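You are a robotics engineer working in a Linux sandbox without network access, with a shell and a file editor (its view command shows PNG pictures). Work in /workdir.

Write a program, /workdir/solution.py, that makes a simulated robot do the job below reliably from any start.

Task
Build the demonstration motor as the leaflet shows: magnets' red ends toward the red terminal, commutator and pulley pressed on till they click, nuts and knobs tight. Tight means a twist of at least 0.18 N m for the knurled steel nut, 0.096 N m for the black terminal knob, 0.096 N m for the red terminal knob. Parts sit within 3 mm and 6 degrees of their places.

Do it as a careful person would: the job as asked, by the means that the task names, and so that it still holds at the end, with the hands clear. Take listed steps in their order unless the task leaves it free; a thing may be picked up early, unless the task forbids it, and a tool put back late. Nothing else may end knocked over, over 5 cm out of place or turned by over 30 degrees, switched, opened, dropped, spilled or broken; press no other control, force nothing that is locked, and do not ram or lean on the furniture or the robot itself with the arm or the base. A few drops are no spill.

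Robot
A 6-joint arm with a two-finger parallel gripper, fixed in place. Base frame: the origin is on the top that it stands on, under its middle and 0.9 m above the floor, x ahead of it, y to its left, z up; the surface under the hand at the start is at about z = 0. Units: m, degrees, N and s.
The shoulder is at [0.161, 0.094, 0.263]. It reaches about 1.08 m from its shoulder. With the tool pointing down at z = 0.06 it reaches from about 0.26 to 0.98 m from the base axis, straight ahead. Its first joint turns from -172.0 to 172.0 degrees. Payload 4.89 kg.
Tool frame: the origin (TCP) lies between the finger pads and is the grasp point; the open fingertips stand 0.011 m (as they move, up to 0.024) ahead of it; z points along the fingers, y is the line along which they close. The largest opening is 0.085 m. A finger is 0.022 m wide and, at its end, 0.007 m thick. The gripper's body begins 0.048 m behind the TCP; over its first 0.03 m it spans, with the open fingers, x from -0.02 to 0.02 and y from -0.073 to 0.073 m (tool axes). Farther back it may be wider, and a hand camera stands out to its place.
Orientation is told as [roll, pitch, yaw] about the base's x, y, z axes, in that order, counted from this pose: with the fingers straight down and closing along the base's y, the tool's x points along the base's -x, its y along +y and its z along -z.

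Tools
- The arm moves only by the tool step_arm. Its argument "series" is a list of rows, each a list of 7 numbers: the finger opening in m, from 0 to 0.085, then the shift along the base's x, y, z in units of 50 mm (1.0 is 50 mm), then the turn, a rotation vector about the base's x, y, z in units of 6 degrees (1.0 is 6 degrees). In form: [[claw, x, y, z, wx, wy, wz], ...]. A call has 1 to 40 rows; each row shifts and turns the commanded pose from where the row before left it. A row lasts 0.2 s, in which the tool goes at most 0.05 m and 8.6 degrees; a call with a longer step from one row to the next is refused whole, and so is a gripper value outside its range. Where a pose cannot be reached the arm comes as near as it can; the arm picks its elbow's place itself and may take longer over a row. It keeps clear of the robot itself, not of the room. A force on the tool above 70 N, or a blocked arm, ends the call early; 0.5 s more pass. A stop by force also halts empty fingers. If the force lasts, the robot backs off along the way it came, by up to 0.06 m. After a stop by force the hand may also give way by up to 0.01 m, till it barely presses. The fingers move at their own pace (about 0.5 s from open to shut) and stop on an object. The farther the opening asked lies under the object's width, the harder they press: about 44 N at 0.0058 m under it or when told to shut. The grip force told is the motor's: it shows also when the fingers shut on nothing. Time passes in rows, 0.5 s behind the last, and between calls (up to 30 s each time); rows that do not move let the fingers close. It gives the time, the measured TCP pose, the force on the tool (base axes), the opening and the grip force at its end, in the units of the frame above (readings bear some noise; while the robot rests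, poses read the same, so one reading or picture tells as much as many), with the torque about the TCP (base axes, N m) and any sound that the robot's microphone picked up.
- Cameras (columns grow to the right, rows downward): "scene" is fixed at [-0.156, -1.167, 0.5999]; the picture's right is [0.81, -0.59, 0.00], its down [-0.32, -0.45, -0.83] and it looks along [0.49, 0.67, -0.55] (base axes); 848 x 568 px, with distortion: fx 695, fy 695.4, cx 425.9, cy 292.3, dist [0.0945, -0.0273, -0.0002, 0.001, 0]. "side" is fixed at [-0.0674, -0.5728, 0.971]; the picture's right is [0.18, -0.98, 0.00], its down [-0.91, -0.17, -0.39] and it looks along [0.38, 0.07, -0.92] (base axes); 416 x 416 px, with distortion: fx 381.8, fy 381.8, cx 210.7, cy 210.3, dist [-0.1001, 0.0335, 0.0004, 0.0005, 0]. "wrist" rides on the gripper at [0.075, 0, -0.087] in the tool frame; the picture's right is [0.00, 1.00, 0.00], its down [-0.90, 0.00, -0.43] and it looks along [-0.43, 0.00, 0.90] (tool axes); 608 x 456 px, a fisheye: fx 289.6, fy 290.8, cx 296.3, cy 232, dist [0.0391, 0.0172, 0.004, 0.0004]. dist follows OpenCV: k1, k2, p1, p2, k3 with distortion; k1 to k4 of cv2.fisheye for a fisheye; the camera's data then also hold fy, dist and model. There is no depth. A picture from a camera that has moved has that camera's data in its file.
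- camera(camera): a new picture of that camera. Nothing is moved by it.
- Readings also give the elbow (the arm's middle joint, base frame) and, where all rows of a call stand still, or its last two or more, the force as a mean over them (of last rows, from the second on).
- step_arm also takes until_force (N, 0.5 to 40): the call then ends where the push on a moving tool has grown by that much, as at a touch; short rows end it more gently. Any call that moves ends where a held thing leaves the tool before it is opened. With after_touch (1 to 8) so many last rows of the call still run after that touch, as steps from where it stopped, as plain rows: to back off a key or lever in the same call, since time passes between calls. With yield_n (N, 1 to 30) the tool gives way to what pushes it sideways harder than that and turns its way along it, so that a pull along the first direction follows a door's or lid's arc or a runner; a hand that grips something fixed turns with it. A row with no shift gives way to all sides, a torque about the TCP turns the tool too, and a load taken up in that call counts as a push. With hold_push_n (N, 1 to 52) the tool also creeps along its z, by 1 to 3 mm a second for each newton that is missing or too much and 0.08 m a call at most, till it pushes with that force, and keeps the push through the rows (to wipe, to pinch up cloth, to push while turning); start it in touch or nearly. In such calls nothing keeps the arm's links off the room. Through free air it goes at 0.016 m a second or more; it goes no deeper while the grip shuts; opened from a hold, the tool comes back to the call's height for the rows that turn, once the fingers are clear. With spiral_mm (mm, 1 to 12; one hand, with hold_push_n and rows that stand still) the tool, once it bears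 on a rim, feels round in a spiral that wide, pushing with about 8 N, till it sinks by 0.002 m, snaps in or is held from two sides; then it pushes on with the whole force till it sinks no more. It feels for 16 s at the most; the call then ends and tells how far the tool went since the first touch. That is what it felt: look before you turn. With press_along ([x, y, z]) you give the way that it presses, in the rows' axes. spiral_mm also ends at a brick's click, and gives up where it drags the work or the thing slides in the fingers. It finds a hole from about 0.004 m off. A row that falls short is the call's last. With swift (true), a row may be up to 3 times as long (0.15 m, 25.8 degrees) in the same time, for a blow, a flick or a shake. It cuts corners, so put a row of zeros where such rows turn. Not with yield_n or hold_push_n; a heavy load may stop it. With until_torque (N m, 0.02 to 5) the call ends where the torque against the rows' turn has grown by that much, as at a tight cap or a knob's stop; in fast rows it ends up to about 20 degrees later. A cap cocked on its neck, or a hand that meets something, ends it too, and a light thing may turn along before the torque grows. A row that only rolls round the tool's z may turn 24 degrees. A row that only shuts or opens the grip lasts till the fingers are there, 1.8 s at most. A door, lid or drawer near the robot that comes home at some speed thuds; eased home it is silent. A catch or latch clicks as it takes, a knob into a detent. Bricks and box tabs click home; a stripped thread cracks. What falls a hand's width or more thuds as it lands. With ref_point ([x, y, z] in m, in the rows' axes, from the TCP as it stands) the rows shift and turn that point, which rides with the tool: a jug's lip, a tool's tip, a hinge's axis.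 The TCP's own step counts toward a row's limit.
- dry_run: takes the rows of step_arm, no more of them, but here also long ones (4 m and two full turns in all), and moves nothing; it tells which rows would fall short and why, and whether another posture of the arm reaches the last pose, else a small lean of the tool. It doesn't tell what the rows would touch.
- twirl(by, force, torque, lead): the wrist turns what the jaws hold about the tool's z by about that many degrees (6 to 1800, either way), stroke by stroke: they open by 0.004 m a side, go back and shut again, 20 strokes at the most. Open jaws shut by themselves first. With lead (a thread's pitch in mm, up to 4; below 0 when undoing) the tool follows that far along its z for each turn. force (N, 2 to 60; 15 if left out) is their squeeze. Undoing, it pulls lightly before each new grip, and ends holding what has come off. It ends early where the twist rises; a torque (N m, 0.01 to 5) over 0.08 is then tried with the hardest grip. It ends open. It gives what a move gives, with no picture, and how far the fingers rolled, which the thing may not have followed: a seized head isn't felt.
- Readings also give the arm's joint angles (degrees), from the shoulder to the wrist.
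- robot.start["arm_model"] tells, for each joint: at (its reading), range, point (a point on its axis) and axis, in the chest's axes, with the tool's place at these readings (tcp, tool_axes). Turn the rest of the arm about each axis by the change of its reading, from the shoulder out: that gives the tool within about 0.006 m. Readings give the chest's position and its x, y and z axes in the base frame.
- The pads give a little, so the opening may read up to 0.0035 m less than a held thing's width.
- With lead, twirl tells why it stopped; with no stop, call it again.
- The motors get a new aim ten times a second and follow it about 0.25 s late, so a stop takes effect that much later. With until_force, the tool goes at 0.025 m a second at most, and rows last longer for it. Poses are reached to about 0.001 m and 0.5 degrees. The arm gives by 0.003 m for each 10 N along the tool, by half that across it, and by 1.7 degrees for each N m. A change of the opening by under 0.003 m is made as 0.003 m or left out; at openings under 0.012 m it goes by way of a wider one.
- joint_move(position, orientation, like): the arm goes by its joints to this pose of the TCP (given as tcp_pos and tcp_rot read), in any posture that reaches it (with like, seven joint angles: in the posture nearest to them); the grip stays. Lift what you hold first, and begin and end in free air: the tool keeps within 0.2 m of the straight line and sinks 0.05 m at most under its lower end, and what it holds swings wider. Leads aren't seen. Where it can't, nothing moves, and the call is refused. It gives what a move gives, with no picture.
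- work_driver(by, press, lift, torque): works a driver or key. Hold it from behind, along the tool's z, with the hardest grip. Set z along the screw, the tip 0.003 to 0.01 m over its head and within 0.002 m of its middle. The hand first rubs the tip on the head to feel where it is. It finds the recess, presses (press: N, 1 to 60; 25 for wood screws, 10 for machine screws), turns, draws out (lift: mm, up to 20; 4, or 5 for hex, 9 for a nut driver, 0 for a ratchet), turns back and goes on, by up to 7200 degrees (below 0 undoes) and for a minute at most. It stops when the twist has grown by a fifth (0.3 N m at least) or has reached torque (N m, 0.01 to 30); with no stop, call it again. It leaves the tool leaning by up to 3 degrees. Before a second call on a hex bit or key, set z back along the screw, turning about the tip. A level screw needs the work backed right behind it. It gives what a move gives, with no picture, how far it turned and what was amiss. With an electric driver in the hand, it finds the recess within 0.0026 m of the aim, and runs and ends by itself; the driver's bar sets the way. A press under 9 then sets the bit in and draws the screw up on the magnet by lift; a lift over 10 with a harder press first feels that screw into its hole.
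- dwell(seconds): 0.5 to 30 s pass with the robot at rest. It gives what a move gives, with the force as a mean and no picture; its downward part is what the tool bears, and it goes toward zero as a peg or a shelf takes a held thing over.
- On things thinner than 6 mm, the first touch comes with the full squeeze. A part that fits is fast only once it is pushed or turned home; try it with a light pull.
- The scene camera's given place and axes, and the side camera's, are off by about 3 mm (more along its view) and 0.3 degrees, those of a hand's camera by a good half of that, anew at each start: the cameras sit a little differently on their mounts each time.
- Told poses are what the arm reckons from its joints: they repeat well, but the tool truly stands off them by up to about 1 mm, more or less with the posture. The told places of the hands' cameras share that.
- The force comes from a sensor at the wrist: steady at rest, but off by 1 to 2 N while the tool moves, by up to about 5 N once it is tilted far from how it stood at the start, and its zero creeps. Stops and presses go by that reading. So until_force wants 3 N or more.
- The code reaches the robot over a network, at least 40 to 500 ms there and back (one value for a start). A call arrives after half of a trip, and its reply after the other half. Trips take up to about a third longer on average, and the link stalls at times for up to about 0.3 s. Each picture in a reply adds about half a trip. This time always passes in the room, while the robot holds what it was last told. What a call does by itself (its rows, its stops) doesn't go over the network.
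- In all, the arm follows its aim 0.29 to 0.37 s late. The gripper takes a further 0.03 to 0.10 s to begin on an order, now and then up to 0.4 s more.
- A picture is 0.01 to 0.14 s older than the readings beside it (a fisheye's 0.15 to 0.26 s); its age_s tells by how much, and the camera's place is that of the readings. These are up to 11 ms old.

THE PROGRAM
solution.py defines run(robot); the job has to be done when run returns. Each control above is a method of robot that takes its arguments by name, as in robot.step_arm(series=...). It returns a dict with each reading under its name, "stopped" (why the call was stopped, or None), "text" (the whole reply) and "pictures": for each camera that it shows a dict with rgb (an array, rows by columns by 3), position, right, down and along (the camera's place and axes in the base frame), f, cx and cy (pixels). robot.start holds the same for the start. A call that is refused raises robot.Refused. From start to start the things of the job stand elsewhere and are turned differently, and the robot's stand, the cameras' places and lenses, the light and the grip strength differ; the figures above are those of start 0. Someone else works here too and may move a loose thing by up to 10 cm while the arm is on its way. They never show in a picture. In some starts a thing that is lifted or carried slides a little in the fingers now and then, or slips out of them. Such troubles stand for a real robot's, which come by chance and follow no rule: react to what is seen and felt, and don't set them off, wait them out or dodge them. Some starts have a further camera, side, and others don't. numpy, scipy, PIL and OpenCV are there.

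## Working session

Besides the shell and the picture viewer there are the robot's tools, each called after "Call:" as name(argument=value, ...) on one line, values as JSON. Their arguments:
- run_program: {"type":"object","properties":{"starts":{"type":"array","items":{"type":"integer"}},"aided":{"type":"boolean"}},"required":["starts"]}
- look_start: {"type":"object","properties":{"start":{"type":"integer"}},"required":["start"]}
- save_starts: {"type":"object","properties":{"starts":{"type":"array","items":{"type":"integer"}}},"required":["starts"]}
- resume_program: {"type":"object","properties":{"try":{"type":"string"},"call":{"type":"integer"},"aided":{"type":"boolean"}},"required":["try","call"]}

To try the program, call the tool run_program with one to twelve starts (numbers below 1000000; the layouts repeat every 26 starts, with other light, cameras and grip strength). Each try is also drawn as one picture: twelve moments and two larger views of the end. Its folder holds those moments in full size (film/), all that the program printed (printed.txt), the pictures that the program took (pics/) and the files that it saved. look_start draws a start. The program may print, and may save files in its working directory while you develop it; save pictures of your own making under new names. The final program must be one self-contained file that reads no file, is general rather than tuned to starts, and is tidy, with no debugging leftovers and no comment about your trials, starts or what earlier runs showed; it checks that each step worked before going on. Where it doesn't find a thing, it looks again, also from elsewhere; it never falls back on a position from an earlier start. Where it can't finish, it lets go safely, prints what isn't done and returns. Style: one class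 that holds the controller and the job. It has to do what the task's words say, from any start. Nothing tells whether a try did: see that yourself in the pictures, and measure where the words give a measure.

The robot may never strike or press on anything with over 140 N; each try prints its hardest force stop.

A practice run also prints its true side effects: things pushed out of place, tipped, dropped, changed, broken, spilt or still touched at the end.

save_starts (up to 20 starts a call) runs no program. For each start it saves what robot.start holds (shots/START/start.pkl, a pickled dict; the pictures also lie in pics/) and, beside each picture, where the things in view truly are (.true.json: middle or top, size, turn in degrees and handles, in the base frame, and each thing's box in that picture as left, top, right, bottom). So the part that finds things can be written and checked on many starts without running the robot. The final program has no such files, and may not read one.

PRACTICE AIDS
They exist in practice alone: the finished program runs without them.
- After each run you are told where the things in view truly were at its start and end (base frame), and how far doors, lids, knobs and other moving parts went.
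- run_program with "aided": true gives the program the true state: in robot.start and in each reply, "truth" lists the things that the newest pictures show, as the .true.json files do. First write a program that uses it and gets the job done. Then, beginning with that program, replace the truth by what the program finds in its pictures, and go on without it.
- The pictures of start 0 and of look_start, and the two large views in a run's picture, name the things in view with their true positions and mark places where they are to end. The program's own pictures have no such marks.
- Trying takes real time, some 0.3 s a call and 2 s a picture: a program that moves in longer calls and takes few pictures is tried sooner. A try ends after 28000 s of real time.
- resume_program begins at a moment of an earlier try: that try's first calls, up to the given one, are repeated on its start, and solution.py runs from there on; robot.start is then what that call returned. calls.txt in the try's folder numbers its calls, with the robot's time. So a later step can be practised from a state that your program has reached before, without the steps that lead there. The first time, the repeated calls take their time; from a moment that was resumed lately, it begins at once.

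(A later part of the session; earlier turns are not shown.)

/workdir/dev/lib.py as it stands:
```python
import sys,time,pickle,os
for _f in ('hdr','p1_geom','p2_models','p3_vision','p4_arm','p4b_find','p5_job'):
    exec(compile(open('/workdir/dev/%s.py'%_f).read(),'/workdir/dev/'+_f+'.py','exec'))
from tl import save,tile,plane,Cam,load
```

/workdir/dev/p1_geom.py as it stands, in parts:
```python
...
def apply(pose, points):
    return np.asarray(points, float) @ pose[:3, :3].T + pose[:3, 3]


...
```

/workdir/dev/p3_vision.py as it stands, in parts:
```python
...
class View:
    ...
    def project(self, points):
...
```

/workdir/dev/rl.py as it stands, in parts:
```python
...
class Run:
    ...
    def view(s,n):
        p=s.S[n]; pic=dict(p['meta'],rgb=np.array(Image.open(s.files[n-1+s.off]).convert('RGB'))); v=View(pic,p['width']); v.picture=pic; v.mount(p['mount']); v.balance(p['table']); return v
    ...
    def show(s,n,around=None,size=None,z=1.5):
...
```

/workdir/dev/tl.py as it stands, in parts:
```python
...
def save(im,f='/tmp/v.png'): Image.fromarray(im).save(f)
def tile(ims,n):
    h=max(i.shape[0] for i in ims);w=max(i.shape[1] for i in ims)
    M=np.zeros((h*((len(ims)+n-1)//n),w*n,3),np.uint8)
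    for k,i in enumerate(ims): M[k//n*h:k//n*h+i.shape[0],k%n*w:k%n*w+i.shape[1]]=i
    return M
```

View /tmp/v.png

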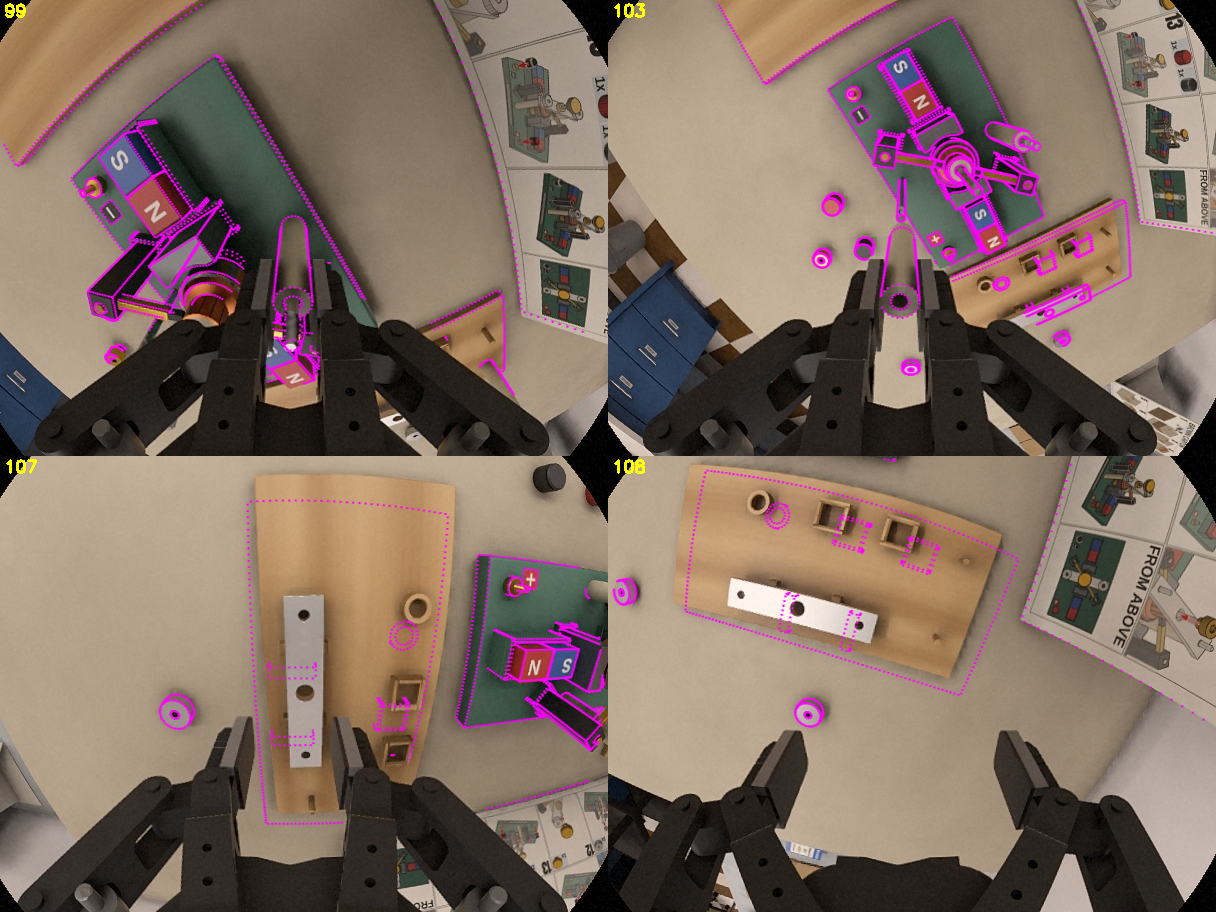

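```bash
cd /workdir/runs; awk '/bridge: done/,/bush: done/' 027_start22/log.txt | cut -c1-230 | head -75
```

```text
== t685 [1209 s real, cpu 125] bridge: done
   plan flanged bush [347.  114.2   9.5] tilt 0 None cpu 0.6
   plan flanged bush [347.  114.2   9.5] tilt 0 cost 7.8 w20 gap 12 lean 23/22 leeway 0.031 cpu 0.9
  #320 t692 pick/travel  n17 tcp [334.  110.8 100. ] F[ 0.   0.2 -0.7] Tz-0.03 w31.4 j7 -9
   pic 125 pick/look
  #322 t696 pick/feel {'until_force': 6} n13 tcp [346.6 114.4  38. ] F[-0.6  0.8 -0.5] Tz-0.04 w31.4 j7 -9
  #323 t697 pick/set_fingers  n2 tcp [346.5 114.4  38. ] F[-0.5  0.8 -0.2] Tz-0.05 w20.0 j7 -9
   pic 126 pick/look
  #325 t702 insert/travel  n15 tcp [  1.    0.8 203.2] part [  0.5  -0.5 165.7] F[-0.8  0.6 -1.4] Tz-0.07 w20.0 j7 -5
  #326 t703 insert/feel {'until_force': 8} n1 tcp [ -0.2   1.1 202.8] part [ -0.6  -0.2 165.3] F[ 0.1  0.5 -1.4] Tz-0.06 w20.0 j7 -5
   pic 127 insert/take_aim/look
   follow snug 0.75 slid [-0.2  0.2 -0.1] [ 0.   0.  -0.1]
   base True [-0.   0.9 -0.6] 0.23 like 0.65
  #328 t706 insert/thread/move  n4 tcp [ -5.7  40.7 204. ] part [ -6.1  40.  166.7] F[-0.2 -0.1 -1.3] Tz-0.03 w20.0 j7 -1
   pic 128 insert/thread/look
  #330 t708 insert/thread/move  n6 tcp [  6.5 -38.6 203. ] part [  6.4 -39.8 166. ] F[-0.3  1.4 -1.6] Tz-0.10 w20.0 j7 -9
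   pic 129 insert/thread/look
   follow snug 0.77 slid [ 0.3 -0.   0.1] [ 0.1  0.  -0. ]
   base True [-0.1 -0.3  0.2] -0.22 like 0.69
   rotor top [  1.1   0.1 142.3]
  #332 t712 insert/thread/move  n7 tcp [  1.7   1.5 184. ] part [  1.3   0.2 146.8] F[-0.2  0.8 -0.8] Tz-0.04 w20.0 j7 -5
  #333 t713 insert/thread/feel {'until_force': 4} n3 tcp [  2.2   1.6 179.6] part [  1.7   0.3 142.4] F[-0.2  0.9 -1.1] Tz-0.09 w20.0 j7 -5 stopped in row 3: touch
  #334 t716 insert/thread/spiral {'hold_push_n': 10, 'spiral_mm': 4} n3 tcp [  2.9   1.  173.6] part [  2.7  -0.2 136.4] F[-0.4  0.6  4.4] Tz-0.04 w19.2 j7 -5 the tool went since the first touch: [0.0001, -0.0009, -0.0062] stopped
  #335 t717 spiral/ease_off/move  n2 tcp [  2.9   1.  174.1] part [  2.7  -0.2 136.9] F[ 0.1  0.4 -2.6] Tz-0.05 w19.2 j7 -5
  #336 t719 insert/lower/feel {'until_force': 5} n10 tcp [  3.4   1.2 173.7] part [  3.2   0.  136.5] F[-0.2  0.7 -1.7] Tz-0.06 w19.2 j7 -5 stopped in row 3: touch
   pic 130 insert/lower/look
   follow snug 0.22 slid [ 0.2  0.3 -0. ] [ 0.  -0.1 -0. ]
  #338 t737 insert/lower/spiral {'hold_push_n': 10, 'spiral_mm': 4} n3 tcp [  3.3   1.1 173.1] part [  2.9   0.3 135.8] F[-0.   0.3  6.7] Tz-0.05 w19.2 j7 -4 the tool went since the first touch: [-0.0009, 0.0005, -0.0006]
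  #339 t738 spiral/ease_off/move  n2 tcp [  3.4   1.8 173.1] part [  2.9   0.8 135.8] F[0.1 0.4 2.9] Tz-0.06 w19.2 j7 -5
  #340 t739 insert/lower/feel {'until_force': 5} n9 tcp [  3.4   1.9 171.9] part [  2.8   0.9 134.6] F[-0.2  0.3 -2.2] Tz-0.03 w19.2 j7 -5 stopped in row 3: touch
   pic 131 insert/lower/look
   follow snug 0.25 slid [-0.4 -0.2  0.1] [ 0. -0. -0.]
  #342 t757 insert/lower/spiral {'hold_push_n': 10, 'spiral_mm': 4} n3 tcp [  3.9   1.3 171.9] part [  4.1   0.4 134.7] F[-0.1  0.3  6.6] Tz-0.06 w18.9 j7 -5 the tool went since the first touch: [-0.0002, -0.0008, -0.0006]
  #343 t759 spiral/ease_off/move  n2 tcp [  4.1   1.3 172. ] part [  4.3   0.4 134.8] F[-0.2  0.4  3.4] Tz-0.05 w18.9 j7 -5
  #344 t760 insert/lower/feel {'until_force': 5} n9 tcp [  4.    1.8 170. ] part [  4.1   0.8 132.8] F[-0.1  0.  -3.2] Tz-0.02 w19.2 j7 -5 stopped in row 3: touch
   pic 132 insert/lower/look
   follow snug 0.17 slid [-0.6 -0.4 -0.6] [ 0. -0. -0.]
== t760 [1404 s real, cpu 129] the flanged bush didn't go in
  #346 t762 insert/move  n5 tcp [  3.1   1.  203.8] part [  3.5  -0.3 167.4] F[-0.5  0.4 -1.8] Tz-0.05 w19.2 j7 -5
  #347 t764 insert/feel {'until_force': 8} n1 tcp [  0.2   1.5 202.8] part [  0.3   0.3 166.4] F[-0.3  0.3 -1.2] Tz-0.05 w19.2 j7 -5
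   pic 133 insert/take_aim/look
   follow snug 0.19 slid [0.6 0.1 0.7] [ 0.1  0.  -0.1]
   base True [-0.   0.1 -0.3] 0.22 like 0.67
  #349 t766 insert/thread/move  n3 tcp [ -6.7  41.  202.9] part [ -6.9  39.6 165.7] F[-0.3  0.2 -1.1] Tz-0.03 w19.2 j7 -1
   pic 134 insert/thread/look
  #351 t769 insert/thread/move  n6 tcp [  6.4 -38.1 203.4] part [  6.4 -39.4 166.1] F[ 0.   0.9 -1. ] Tz-0.07 w19.2 j7 -9
   pic 135 insert/thread/look
   follow snug 0.17 slid [-0.2  0.4  0. ] [ 0.1  0.1 -0.1]
   base True [-0.2 -0.1  0.2] -0.22 like 0.67
   rotor top [ -0.3   0.  142.1]
  #353 t773 insert/thread/move  n7 tcp [  0.3   0.5 184.4] part [  0.5  -0.5 147.1] F[-0.2  0.4 -0.8] Tz-0.04 w19.2 j7 -5
  #354 t775 insert/thread/feel {'until_force': 4} n3 tcp [ -0.4   1.6 173.6] part [ -0.2   0.7 136.3] F[-0.3  0.4 -0.8] Tz-0.04 w19.2 j7 -5
  #355 t776 insert/thread/move  n2 tcp [ -0.6   0.8 173.4] part [ -0.9  -0.1 136.1] F[-0.6  0.9 -1.3] Tz-0.06 w19.2 j7 -5
  #356 t777 insert/lower/feel {'until_force': 5} n10 tcp [ -0.1   0.8 172.9] part [ -0.3  -0.1 135.6] F[0.  0.5 0.3] Tz-0.05 w19.2 j7 -5 stopped in row 3: touch
   pic 136 insert/lower/look
   follow snug 0.18 slid [ 0.4 -0.5  0.1] [ 0.1 -0.  -0.1]
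  #358 t796 insert/lower/spiral {'hold_push_n': 10, 'spiral_mm': 4} n3 tcp [  0.1  -0.7 172.7] part [ -0.3  -2.  135.2] F[-0.4  0.9  6.5] Tz-0.06 w19.2 j7 -4 the tool went since the first touch: [-0.001, -0.0008, -0.0001]
  #359 t797 spiral/ease_off/move  n2 tcp [ -0.5  -0.2 172.8] part [ -0.9  -1.5 135.3] F[-0.2  0.4  4.3] Tz-0.05 w19.2 j7 -5
  #360 t798 insert/lower/feel {'until_force': 5} n9 tcp [  0.1  -0.1 171.5] part [ -0.5  -1.3 134. ] F[-0.1  0.2 -1. ] Tz-0.04 w18.9 j7 -5 stopped in row 3: touch
   pic 137 insert/lower/look
   follow snug 0.24 slid [ 0.1  0.  -0.5] [ 0.1 -0.1 -0.1]
  #362 t816 insert/lower/spiral {'hold_push_n': 10, 'spiral_mm': 4} n3 tcp [  0.4  -1.7 170.2] part [ -0.3  -2.8 133.1] F[-0.8  1.5  6.7] Tz-0.06 w18.9 j7 -7 the tool went since the first touch: [-0.0009, -0.0006, -0.0007]
  #363 t818 spiral/ease_off/move  n2 tcp [ -0.1  -1.5 170.3] part [ -0.7  -2.6 133.2] F[0.1 0.7 3. ] Tz-0.06 w18.9 j7 -6
  #364 t819 insert/lower/feel {'until_force': 5} n9 tcp [  0.6  -1.4 170.3] part [  0.1  -2.5 133.2] F[-0.3  0.3  0.1] Tz-0.04 w18.9 j7 -6 stopped in row 3: touch
   pic 138 insert/lower/look
   follow snug 0.21 slid [ 0.1  0.3 -0.1] [ 0.  0. -0.]
== t819 [1584 s real, cpu 132] the flanged bush didn't go in
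  #366 t821 insert/move  n5 tcp [ -0.6  -1.6 202.9] part [ -1.7  -2.6 165.8] F[-0.2  0.6 -1.9] Tz-0.07 w18.9 j7 -6
  #367 t823 insert/feel {'until_force': 8} n1 tcp [  1.3   1.  203.1] part [  0.6  -0.  166. ] F[-0.7  0.7 -1.3] Tz-0.04 w18.9 j7 -4
   pic 139 insert/take_aim/look
   follow snug 0.32 slid [-0.6  0.1  0. ] [ 0.  -7.4 -0. ]
   base True [ 0.4  0.4 -0.1] 0.16 like 0.66
  #369 t825 insert/thread/move  n4 tcp [ -3.3  40.5 202.8] part [ -7.   39.3 166.2] F[-0.5  0.2 -1. ] Tz-0.02 w18.9 j7 -1
   pic 140 insert/thread/look
  #371 t828 insert/thread/move  n5 tcp [  9.8 -37.2 202.5] part [  6.6 -39.1 166.3] F[ 0.2  0.8 -1.1] Tz-0.06 w18.9 j7 -9
```

```bash
cd /workdir/runs; awk '/rotor: done/,/commutator: done/' 027_start20/log.txt | cut -c1-250 | head -100
```

```text
== t379 [695 s real, cpu 82] rotor: done
  #171 t384 look_round/look_at/travel  n11 tcp [-114.1  120.1   79. ] F[-0.4  0.4 -0.7] Tz-0.01 w84.8 j7 3
   pic 67 look_round/look_at/look
  #173 t386 look_round/look_at/travel  n7 tcp [-156.7   58.8   79. ] F[-1.  -0.1 -0.8] Tz-0.03 w84.8 j7 -2
   pic 68 look_round/look_at/look
  #175 t390 look_round/look_at/travel  n8 tcp [-93.7   3.7  79.9] F[-0.5  0.2 -0.5] Tz-0.02 w84.8 j7 6
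   pic 69 look_round/look_at/look
  #177 t393 look_round/look_at/travel  n8 tcp [-57.9  76.7 107.9] F[-0.2  0.3 -0.4] Tz-0.02 w84.8 j7 -2
   pic 70 look_round/look_at/look
   base True [-0.1 -0.2  0. ] -0.06 like 0.65
     guess commutator [-146.   56.   18.] tilt 0 score 0.77
   find_parts missing [] cpu 0
   plan commutator [-146.1   56.4   17.7] tilt 0 cost 4.3 w22 gap 12 lean 0/0 leeway 0.180 cpu 1.8
  #179 t398 pick/travel  n9 tcp [-146.1   56.4  106. ] F[-0.4  0.2 -0.5] Tz-0.01 w34.0 j7 4
   pic 71 pick/look
  #181 t403 pick/feel {'until_force': 6} n14 tcp [-146.5   57.    41.8] F[-0.6  0.2  0.1] Tz0.00 w34.0 j7 4
  #182 t404 pick/set_fingers  n2 tcp [-146.5   57.    41.8] F[-0.3  0.3  0.2] Tz0.00 w22.0 j7 4
   pic 72 pick/look
  #184 t408 insert/travel  n13 tcp [ -0.2   1.  197.8] part [  0.5   0.  165.7] F[-0.4 -0.1 -0.7] Tz-0.02 w22.0 j7 -25
  #185 t409 insert/feel {'until_force': 8} n1 tcp [ -1.1   1.5 198.7] part [ -0.4   0.5 166.6] F[-0.1  0.4 -0.6] Tz-0.03 w22.0 j7 -25
   pic 73 insert/take_aim/look
   follow snug 0.80 slid [0.2 0.4 0.2] [ 0. -0. -0.]
   base True [-0.3  0.5  0.5] -0.03 like 0.73
  #187 t412 insert/thread/move  n3 tcp [-20.1  34.7 198. ] part [-20.   34.1 165.7] F[-0.8  0.3 -1.2] Tz0.00 w22.0 j7 -22
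   pic 74 insert/thread/look
  #189 t414 insert/thread/move  n5 tcp [ 19.8 -33.4 198.1] part [ 20.2 -34.2 165.9] F[-0.5  0.6 -0.7] Tz-0.03 w22.0 j7 -28
   pic 75 insert/thread/look
   follow snug 0.82 slid [0.1 0.1 0. ] [-0.  -0.  -0.1]
   base True [-0.  -0.4 -0.2] 0.00 like 0.73
   rotor top [ -1.1  -0.3 142.1]
  #191 t417 insert/thread/move  n7 tcp [ -1.2   0.4 179.3] part [ -0.6  -0.3 147.1] F[-0.4  0.2 -0.3] Tz-0.01 w22.0 j7 -25
  #192 t419 insert/thread/feel {'until_force': 4} n3 tcp [ -1.    0.3 168.5] part [ -0.7  -0.5 136.3] F[-0.7  0.1 -1.1] Tz-0.01 w22.0 j7 -25
  #193 t420 insert/thread/move  n2 tcp [ -0.8   1.1 168.2] part [ -0.6   0.3 136. ] F[-0.2  0.3 -1.1] Tz-0.01 w22.0 j7 -25
  #194 t424 insert/lower/feel {'until_force': 5} n15 tcp [ -0.9   0.6 105.7] part [-0.6 -0.2 73.5] F[-0.3 -0.1  1. ] Tz-0.02 w22.0 j7 -25 stopped in row 15: touch
   pic 76 insert/lower/look
   follow snug 0.64 slid [-0.3  0.  -0.1] [0. 0. 0.]
  #196 t427 insert/finish {'hold_push_n': 28} n8 tcp [ 1.3  0.8 93.1] part [ 2.2  0.2 61. ] F[-0.6  0.4 17. ] Tz0.00 w21.6 j7 -25
  #197 t430 insert/finish {'hold_push_n': 36} n8 tcp [ 2.5  1.2 93.1] part [ 3.3  0.6 61. ] F[-3.5  2.1 35. ] Tz-0.01 w21.6 j7 -25
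  #198 t432 insert/finish {'hold_push_n': 44} n8 tcp [ 2.3  1.1 93. ] part [ 3.1  0.5 60.9] F[-3.5  2.7 42.7] Tz-0.01 w21.6 j7 -25
  #199 t434 finish/ease_off/move  n2 tcp [ 0.8  1.3 93.3] part [ 1.8  0.6 61.2] F[ 0.  -0.7 16.9] Tz-0.02 w21.6 j7 -25
== t434 [800 s real, cpu 87] the commutator didn't click
  #200 t439 set_down/travel  n19 tcp [  -2.1 -249.7   43.8] part [  -2.  -250.3   11.7] F[-0.8  0.1 -0.9] Tz-0.04 w21.6 j7 -3
== t439 [812 s real, cpu 88] the arm fell short
  #201 t442 set_down/travel  n8 tcp [  -0.7 -249.    51.8] part [  -0.1 -249.8   19.7] F[-0.9  0.1 -0.8] Tz-0.03 w21.6 j7 18
   pic 77 set_down/look
   follow snug 0.39 slid [-6.1 -0.2 -4.8] [ 0.  -3.5  0. ]
  #203 t445 set_down/feel {'until_force': 4} n7 tcp [  -3.6 -246.8   24.7] part [   0.8 -250.5   -3. ] F[-0.7 -0.2 -0.1] Tz-0.02 w21.6 j7 17 stopped in row 7: touch
  #204 t446 set_down/release/set_fingers  n2 tcp [  -3.7 -246.9   24.6] F[-0.7  0.  -0.6] Tz-0.02 w33.7 j7 17
  #205 t448 set_down/release/move  n3 tcp [  -2.1 -247.6   59.8] F[-0.8  0.4 -0.9] Tz-0.03 w33.7 j7 17
  #206 t450 look_round/look_at/travel  n8 tcp [  78.3 -222.3   69.4] F[-0.2 -0.1 -0.6] Tz-0.03 w85.1 j7 2
   pic 78 look_round/look_at/look
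  #208 t454 look_round/look_at/travel  n9 tcp [  -8.8 -244.8   70.1] F[-0.7  0.2 -0.7] Tz-0.04 w85.1 j7 28
   pic 79 look_round/look_at/look
  #210 t457 look_round/look_at/travel  n7 tcp [  -4.5 -319.9   69.7] F[-0.6 -0.2 -0.6] Tz-0.03 w85.1 j7 21
   pic 80 look_round/look_at/look
  #212 t460 look_round/look_at/travel  n9 tcp [  81.8 -296.8   70.3] F[-0.4 -0.  -0.6] Tz-0.06 w85.1 j7 -4
   pic 81 look_round/look_at/look
   base False [0. 0. 0.] 0.00 like 0.67
     guess commutator [  -5. -247.    9.] tilt 0 score 0.71
   find_parts missing [] cpu 0
   plan commutator [  -5.1 -247.1    8.7] tilt 0 cost 4.4 w22 gap 12 lean 0/0 leeway 0.180 cpu 1.9
  #214 t466 pick/travel  n9 tcp [  -5.2 -247.    96.6] F[-0.8  0.2 -0.6] Tz-0.03 w34.0 j7 22
   pic 82 pick/look
  #216 t470 pick/feel {'until_force': 6} n13 tcp [  -5.6 -246.7   32.5] F[-0.4  0.1 -0.4] Tz-0.02 w34.0 j7 22
  #217 t471 pick/set_fingers  n2 tcp [  -5.6 -246.7   32.4] F[-0.6  0.2 -0.2] Tz-0.02 w21.6 j7 22
   pic 83 pick/look
  #219 t476 insert/travel  n15 tcp [ -0.3   1.5 197.7] part [  0.1   0.5 166. ] F[-0.4  0.2 -0.8] Tz-0.01 w21.6 j7 -25
  #220 t477 insert/feel {'until_force': 8} n1 tcp [ -0.9   0.2 197.2] part [ -0.5  -0.8 165.5] F[-0.6  0.3 -0.9] Tz-0.01 w21.6 j7 -25
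   pic 84 insert/take_aim/look
   follow snug 0.69 slid [-0.2  0.1 -0.1] [-0.  0. -0.]
   base True [0.2 0.1 0.1] -0.01 like 0.74
  #222 t479 insert/thread/move  n4 tcp [-19.7  35.4 198.1] part [-19.2  34.6 166.4] F[-0.8 -0.3 -1. ] Tz-0.02 w21.6 j7 -21
   pic 85 insert/thread/look
  #224 t482 insert/thread/move  n5 tcp [ 18.6 -33.  198.4] part [ 19.1 -33.9 166.4] F[-0.4  0.2 -1. ] Tz-0.04 w21.6 j7 -28
   pic 86 insert/thread/look
   follow snug 0.62 slid [-0.   0.1 -0.2] [ 0.   0.1 -0. ]
   base True [-0.1 -0.2  0.1] 0.01 like 0.74
   rotor top [ -1.4  -0.7 142.1]
  #226 t485 insert/thread/move  n7 tcp [ -1.2  -0.  178.6] part [ -0.9  -0.8 146.9] F[-1.2  0.  -0.5] Tz-0.04 w21.6 j7 -25
  #227 t487 insert/thread/feel {'until_force': 4} n3 tcp [ -2.4   0.  167.4] part [ -1.9  -0.8 135.7] F[-0.9 -0.4 -0.9] Tz-0.01 w21.6 j7 -25
  #228 t488 insert/thread/move  n2 tcp [ -0.2   0.4 167.6] part [  0.3  -0.5 135.9] F[-0.5  0.5 -1.2] Tz-0.03 w21.6 j7 -25
  #229 t492 insert/lower/feel {'until_force': 5} n15 tcp [  0.1   1.1 105.1] part [ 0.6  0.2 73.4] F[-0.6 -0.1 -0.4] Tz-0.03 w21.2 j7 -25 stopped in row 15: touch
   pic 87 insert/lower/look
   follow snug 0.59 slid [ 0.3  0.1 -0.1] [-0.  0. -0.]
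  #231 t495 insert/finish {'hold_push_n': 28} n8 tcp [ 1.9  1.5 92.9] part [ 2.3  0.6 61.2] F[-0.7  1.  16.6] Tz-0.01 w20.9 j7 -25 heard: snap
  #232 t496 release/ease_off/move  n2 tcp [ 2.   1.3 93. ] part [ 2.3  0.5 61.3] F[-0.3  0.1 16.7] Tz-0.04 w20.9 j7 -25
  #233 t498 release/set_fingers  n2 tcp [ 1.8  1.4 93.5] F[-0.5  0.  -0.5] Tz-0.03 w30.1 j7 -25
  #234 t500 release/move  n3 tcp [ -0.5   1.1 120.4] F[-0.9  0.  -1.1] Tz-0.05 w30.1 j7 -25
   pic 88 stands/look
   base True [-0.1  0.  -0.1] 0.01 like 0.78
   rotor top [ -0.9  -0.8 142. ]
   confirms commutator True 1 0.56 [-0.2  0.3  0.6] at [-0.2 -0.2 72. ]
== t500 [923 s real, cpu 94] commutator: done
```

```bash
cd /workdir/runs; grep -B3 "insert/finish {'hold" 02[4-7]*/log.txt | grep "#" | cut -c1-200 | sed 's/log.txt//; s/{.*}//'; sed -n '/t819 \[/,/bush: done/p' 027_start22/log.txt | grep -n "follow\|==\|pic\|plan\|guess" | head -60
```

```text
024_start2/-  #201 t377 insert/lower/feel  n15 tcp [  0.    0.5 104.6] part [ 1.   0.4 73.2] F[-0.8 -1.5  1.9] Tz0.01 w20.8 j7 -16 stopped in row 15: touch
024_start2/:  #203 t380 _run_code/insert/finish  n8 tcp [ 1.5  0.8 93.4] part [ 2.7  0.8 62. ] F[-0.9 -1.5 17. ] Tz0.00 w20.8 j7 -16 heard: snap
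024_start2/-  #450 t1114 insert/lower/feel  n3 tcp [ -0.6   0.8 160.4] part [  0.3   0.5 133.2] F[-0.6 -0.2  2.4] Tz-0.01 w35.9 j7 5 stopped in row 3: touch
024_start2/:  #452 t1116 _run_code/insert/finish  n8 tcp [  0.6   0.6 157.6] part [  1.8   0.3 130.4] F[-2.  -3.4 22.4] Tz0.01 w35.7 j7 5 heard: snap
024_start3/-  #204 t378 insert/lower/feel  n15 tcp [  2.   -2.9 100.5] part [ 0.6  0.  73. ] F[-0.3  0.2  2.9] Tz0.01 w21.1 j7 69 stopped in row 15: touch
024_start3/:  #206 t380 _run_code/insert/finish  n8 tcp [ 3.1 -2.9 95.6] part [ 1.7  0.1 68.1] F[-2.1  0.6 21.6] Tz0.02 w20.7 j7 69 heard: snap
024_start3/-  #452 t1082 insert/lower/feel  n3 tcp [ -0.8  -1.8 160.6] part [  0.1  -0.8 132.4] F[ 0.5 -0.8  1.8] Tz0.05 w35.9 j7 2 stopped in row 3: touch
024_start3/:  #454 t1085 _run_code/insert/finish  n8 tcp [  0.4  -1.3 158.2] part [  1.1  -0.1 130.9] F[-0.3 -0.3 22.9] Tz0.02 w35.9 j7 2 heard: snap
024_start4/-  #199 t406 insert/lower/feel  n15 tcp [  1.9  -1.7 100.8] part [ 0.5 -0.6 73.3] F[-0.7 -0.3  1.6] Tz0.02 w21.7 j7 100 stopped in row 15: touch
024_start4/:  #201 t409 _run_code/insert/finish  n8 tcp [ 2.4 -2.2 93.2] part [ 1.4 -0.2 65.9] F[-0.3  2.5 19.2] Tz0.03 w21.3 j7 100 heard: snap
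026_start0/-  #206 t447 insert/lower/feel  n15 tcp [  3.1   2.2 101. ] part [ 1.  -0.5 73.6] F[0.1 0.8 0.5] Tz-0.02 w21.1 j7 -38 stopped in row 15: touch
026_start0/:  #208 t450 insert/finish  n8 tcp [ 3.8  3.7 96.9] part [ 1.9  0.9 69.3] F[ 1.   2.4 21.9] Tz-0.01 w20.9 j7 -38 heard: snap
026_start0/-  #485 t1104 insert/lower/feel  n3 tcp [  0.9   0.5 159.7] part [  0.1  -0.4 132.6] F[-0.1  0.3  0.4] Tz-0.02 w35.2 j7 -0 stopped in row 3: touch
026_start0/:  #487 t1107 insert/finish  n8 tcp [  2.3   1.1 158.1] part [  1.8   0.2 131.2] F[ 0.4  1.5 22.8] Tz-0.01 w35.2 j7 -0 heard: snap
026_start27/-  #192 t426 insert/lower/feel  n15 tcp [  1.6  -2.  101.2] part [-0.3  0.4 73.7] F[ 0.  -1.1  1.2] Tz0.03 w21.7 j7 51 stopped in row 15: touch
026_start27/:  #194 t430 insert/finish  n8 tcp [ 4.  -2.7 97.6] part [ 2.2 -0.3 69.7] F[-0.7  1.1 21. ] Tz0.02 w21.3 j7 51 heard: snap
026_start27/-  #429 t1024 insert/lower/feel  n3 tcp [  2.1   0.  160.7] part [  1.    0.8 133.3] F[ 0.2 -0.5  0.8] Tz0.00 w35.7 j7 4 stopped in row 3: touch
026_start27/:  #431 t1028 insert/finish  n8 tcp [  2.7  -0.6 159.2] part [  1.8  -0.2 132.2] F[ 1.3  4.6 22.7] Tz0.01 w35.7 j7 4 heard: snap
026_start4/-  #238 t494 insert/lower/feel  n15 tcp [  1.3   0.6 104. ] part [ 0.7 -0.2 73.1] F[-0.6 -0.2  2. ] Tz0.00 w22.0 j7 -27 stopped in row 15: touch
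026_start4/:  #240 t497 insert/finish  n8 tcp [ 2.9  1.4 92.5] part [ 2.6  0.9 61.5] F[-0.1  1.1 17.5] Tz0.01 w21.7 j7 -27 heard: snap
026_start4/-  #457 t998 insert/lower/feel  n3 tcp [  1.3   0.2 159.2] part [  0.4  -0.5 132.7] F[ 0.3 -0.1  2.1] Tz0.01 w35.7 j7 4 stopped in row 3: touch
026_start4/:  #459 t1001 insert/finish  n8 tcp [  2.    0.8 157. ] part [  1.1  -0.1 130.6] F[ 0.1  3.8 22. ] Tz0.01 w35.3 j7 4 heard: snap
026_start6/-  #196 t420 insert/lower/feel  n15 tcp [  2.9  -2.1 101.5] part [ 0.5  0.2 74. ] F[0.4 0.1 1.7] Tz0.01 w21.6 j7 42 stopped in row 15: touch
026_start6/:  #198 t424 insert/finish  n8 tcp [ 4.2 -2.6 97. ] part [ 2.   0.1 69.3] F[-1.6  0.7 21.2] Tz0.05 w20.8 j7 42 heard: snap
027_start20/-  #194 t424 insert/lower/feel  n15 tcp [ -0.9   0.6 105.7] part [-0.6 -0.2 73.5] F[-0.3 -0.1  1. ] Tz-0.02 w22.0 j7 -25 stopped in row 15: touch
027_start20/:  #196 t427 insert/finish  n8 tcp [ 1.3  0.8 93.1] part [ 2.2  0.2 61. ] F[-0.6  0.4 17. ] Tz0.00 w21.6 j7 -25
027_start20/:  #197 t430 insert/finish  n8 tcp [ 2.5  1.2 93.1] part [ 3.3  0.6 61. ] F[-3.5  2.1 35. ] Tz-0.01 w21.6 j7 -25
027_start20/:  #198 t432 insert/finish  n8 tcp [ 2.3  1.1 93. ] part [ 3.1  0.5 60.9] F[-3.5  2.7 42.7] Tz-0.01 w21.6 j7 -25
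027_start20/-  #229 t492 insert/lower/feel  n15 tcp [  0.1   1.1 105.1] part [ 0.6  0.2 73.4] F[-0.6 -0.1 -0.4] Tz-0.03 w21.2 j7 -25 stopped in row 15: touch
027_start20/:  #231 t495 insert/finish  n8 tcp [ 1.9  1.5 92.9] part [ 2.3  0.6 61.2] F[-0.7  1.  16.6] Tz-0.01 w20.9 j7 -25 heard: snap
027_start20/-  #456 t1063 insert/lower/feel  n3 tcp [  0.9   1.7 159.9] part [ -0.2   0.7 133.1] F[0.1 0.2 0.2] Tz-0.05 w35.6 j7 5 stopped in row 3: touch
027_start20/:  #458 t1066 insert/finish  n8 tcp [  2.8   1.8 155.5] part [  1.9   0.6 128.8] F[-1.1  1.2 21.2] Tz-0.02 w35.3 j7 5 heard: snap
027_start22/-  #563 t1348 insert/lower/feel  n3 tcp [  2.3   1.  159.9] part [  0.4  -0.2 132.5] F[0.5 0.  2. ] Tz0.02 w35.5 j7 -5 stopped in row 3: touch
027_start22/:  #565 t1351 insert/finish  n8 tcp [  3.5   1.1 157.1] part [  1.7  -0.4 129.9] F[-1.4  2.4 21.2] Tz0.02 w35.2 j7 -5 heard: snap
027_start5/-  #241 t465 insert/lower/feel  n15 tcp [  0.7   0.5 105.7] part [ 0.5 -0.2 73.6] F[ 0.5 -0.1  1.6] Tz-0.01 w22.0 j7 -21 stopped in row 15: touch
027_start5/:  #243 t468 insert/finish  n8 tcp [ 1.6  1.2 94.1] part [ 1.3  0.4 62.1] F[ 1.1  0.7 16.2] Tz0.00 w22.0 j7 -21 heard: snap
027_start5/-  #488 t1045 insert/lower/feel  n3 tcp [  1.9   1.  159.5] part [  0.4  -0.1 132.7] F[0.9 0.4 1.5] Tz0.00 w35.2 j7 -0 stopped in row 3: touch
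027_start5/:  #490 t1048 insert/finish  n8 tcp [  3.9   1.6 157.7] part [  2.9   0.6 130.8] F[ 1.4  1.4 22.3] Tz0.00 w35.2 j7 -0 heard: snap
027_start7/-  #201 t420 insert/lower/feel  n15 tcp [ -7.   -4.2 103.9] part [ 0.6  0.3 72.8] F[-0.1  0.   1.3] Tz-0.01 w21.3 j7 -36 stopped in row 15: touch
027_start7/:  #203 t423 insert/finish  n8 tcp [-5.8 -3.8 94.2] part [ 2.2  0.9 63. ] F[ 0.4  1.4 18. ] Tz0.02 w20.6 j7 -37 heard: snap
027_start7/-  #515 t1203 insert/lower/feel  n3 tcp [  0.1   0.9 160.6] part [  0.3   0.2 133.2] F[-0.7  0.1  1.2] Tz0.01 w35.3 j7 4 stopped in row 3: touch
027_start7/:  #517 t1206 insert/finish  n8 tcp [  1.2   0.9 159. ] part [  1.7   0.1 131.6] F[-0.8  3.5 22.7] Tz0.02 w35.3 j7 4 heard: snap
1:== t819 [1584 s real, cpu 132] the flanged bush didn't go in
4:   pic 139 insert/take_aim/look
5:   follow snug 0.32 slid [-0.6  0.1  0. ] [ 0.  -7.4 -0. ]
8:   pic 140 insert/thread/look
10:   pic 141 insert/thread/look
11:   follow snug 0.30 slid [-0.1 -0.   0.2] [ 0.1 -0.  -0.1]
18:   pic 142 insert/lower/look
19:   follow snug 0.30 slid [ 0.4  0.1 -0.2] [ 0.1 -0.   0. ]
23:   pic 143 insert/lower/look
24:   follow snug 0.29 slid [-0.7 -0.   0.4] [ 0.1 -0.  -0. ]
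28:   pic 144 insert/lower/look
29:   follow snug 0.30 slid [ 0.4 -0.1  0. ] [ 0.1  0.  -0.1]
30:== t877 [1762 s real, cpu 134] the flanged bush didn't go in
33:   pic 145 insert/take_aim/look
34:   follow snug 0.29 slid [-0.1 -0.  -0.2] [ 0.1 -0.1  0. ]
37:   pic 146 insert/thread/look
39:   pic 147 insert/thread/look
40:   follow snug 0.25 slid [-0.4  0.3  0. ] [ 0.1 -0.1 -0. ]
47:   pic 148 insert/lower/look
48:   follow snug 0.28 slid [ 0.6 -0.1 -0.2] [ 0.1 -0.1 -0.1]
52:   pic 149 insert/lower/look
53:   follow snug 0.27 slid [-0.3 -0.1  0.4] [ 0.1  0.  -0.1]
57:   pic 150 insert/lower/look
58:   follow snug 0.26 slid [ 0.2  0.  -0.2] [ 0.  -0.  -0.1]
59:== t935 [1939 s real, cpu 136] the flanged bush didn't go in
61:== t938 [1945 s real, cpu 136] the flanged bush won't go in as it is held
63:   pic 151 set_down/look
64:   follow snug 0.17 slid [-0.1 -0.3 -0.4] [ 0.1 -0.1 -0.1]
69:   pic 152 look_round/look_at/look
71:   pic 153 look_round/look_at/look
73:   pic 154 look_round/look_at/look
75:   pic 155 look_round/look_at/look
77:     guess flanged bush [ -89. -232.   10.] tilt 91 score 0.72
79:   plan flanged bush [ -89.1 -231.6   10.1] tilt 91 cost 10.0 w20 gap 12 lean 68/23 leeway 0.130 cpu 0.8
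80:== t960 [1983 s real, cpu 140] moving the flanged bush to where it can be taken better
81:  #420 t966 pick/travel  n16 tcp [ -40.5 -254.    69.6] F[ 0.9 -0.9  1.6] Tz0.04 w31.8 j7 -1
82:   pic 156 pick/look
83:  #422 t970 pick/feel {'until_force': 6} n14 tcp [ -68.5 -240.7   26.7] F[ 0.7 -1.6  0.8] Tz0.01 w31.8 j7 -2
84:  #423 t972 pick/set_fingers  n2 tcp [ -68.5 -241.    26.7] F[ 0.8 -1.4  0.8] Tz0.00 w20.0 j7 -2
85:  #424 t974 pick/move  n4 tcp [ -68.6 -241.    38.8] part [ -95.7 -228.7   22.1] F[ 0.7 -1.   0. ] Tz0.02 w20.0 j7 -2
86:   pic 157 pick/look
88:   pic 158 set_down/look
89:   follow snug 0.78 slid [ 0.7  0.2 -0.8] [ 0.1 -0.1 -0. ]
94:   pic 159 look_round/look_at/look
96:   pic 160 look_round/look_at/look
98:   pic 161 look_round/look_at/look
100:   pic 162 look_round/look_at/look
102:     guess flanged bush [ -99. -231.   10.] tilt 0 score 0.69
104:   plan flanged bush [ -98.8 -230.5    9.6] tilt 0 cost 3.1 w20 gap 12 lean 0/0 leeway 0.155 cpu 1.5
105:  #439 t1002 pick/travel  n8 tcp [ -98.6 -229.5   99.2] F[ 0.1  0.5 -0.1] Tz-0.01 w31.4 j7 4
106:   pic 163 pick/look
107:  #441 t1006 pick/feel {'until_force': 6} n14 tcp [ -98.4 -229.7   33.9] F[ 0.7  0.6 -0.1] Tz0.01 w31.4 j7 5
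108:  #442 t1008 pick/set_fingers  n2 tcp [ -98.4 -229.7   33.9] F[0.5 0.6 0.3] Tz0.00 w20.0 j7 5
109:   pic 164 pick/look
112:   pic 165 insert/take_aim/look
113:   follow snug 0.57 slid [-0.1  0.1  0.6] [ 0.1 -0.   0. ]
116:   pic 166 insert/thread/look
118:   pic 167 insert/thread/look
119:   follow snug 0.58 slid [ 0.  -0.1 -0. ] [ 0.1 -0.  -0. ]
126:   pic 168 insert/lower/look
```

```bash
cd /workdir/dev; cat > vh.py <<'E'
from rl import *
r=Run(sys.argv[1]); ims=[]
for n in map(int,sys.argv[2:]):
    v=r.view(n); p=apply(v.tool,[0,0,.018]); ims.append(r.show(n,around=p,size=300,z=3))
    lo=v.project(p)-50; ims.append(cv2.warpAffine((255*(v.picture['rgb']/255.)**.75).astype(np.uint8),np.array([[3,0,-lo[0]*3],[0,3,-lo[1]*3]]),(300,300),flags=cv2.INTER_CUBIC))
save(tile(ims,4))
E
python3 vh.py 027_start22 126 129 130 133 139 141
```

```text
(no output)
```

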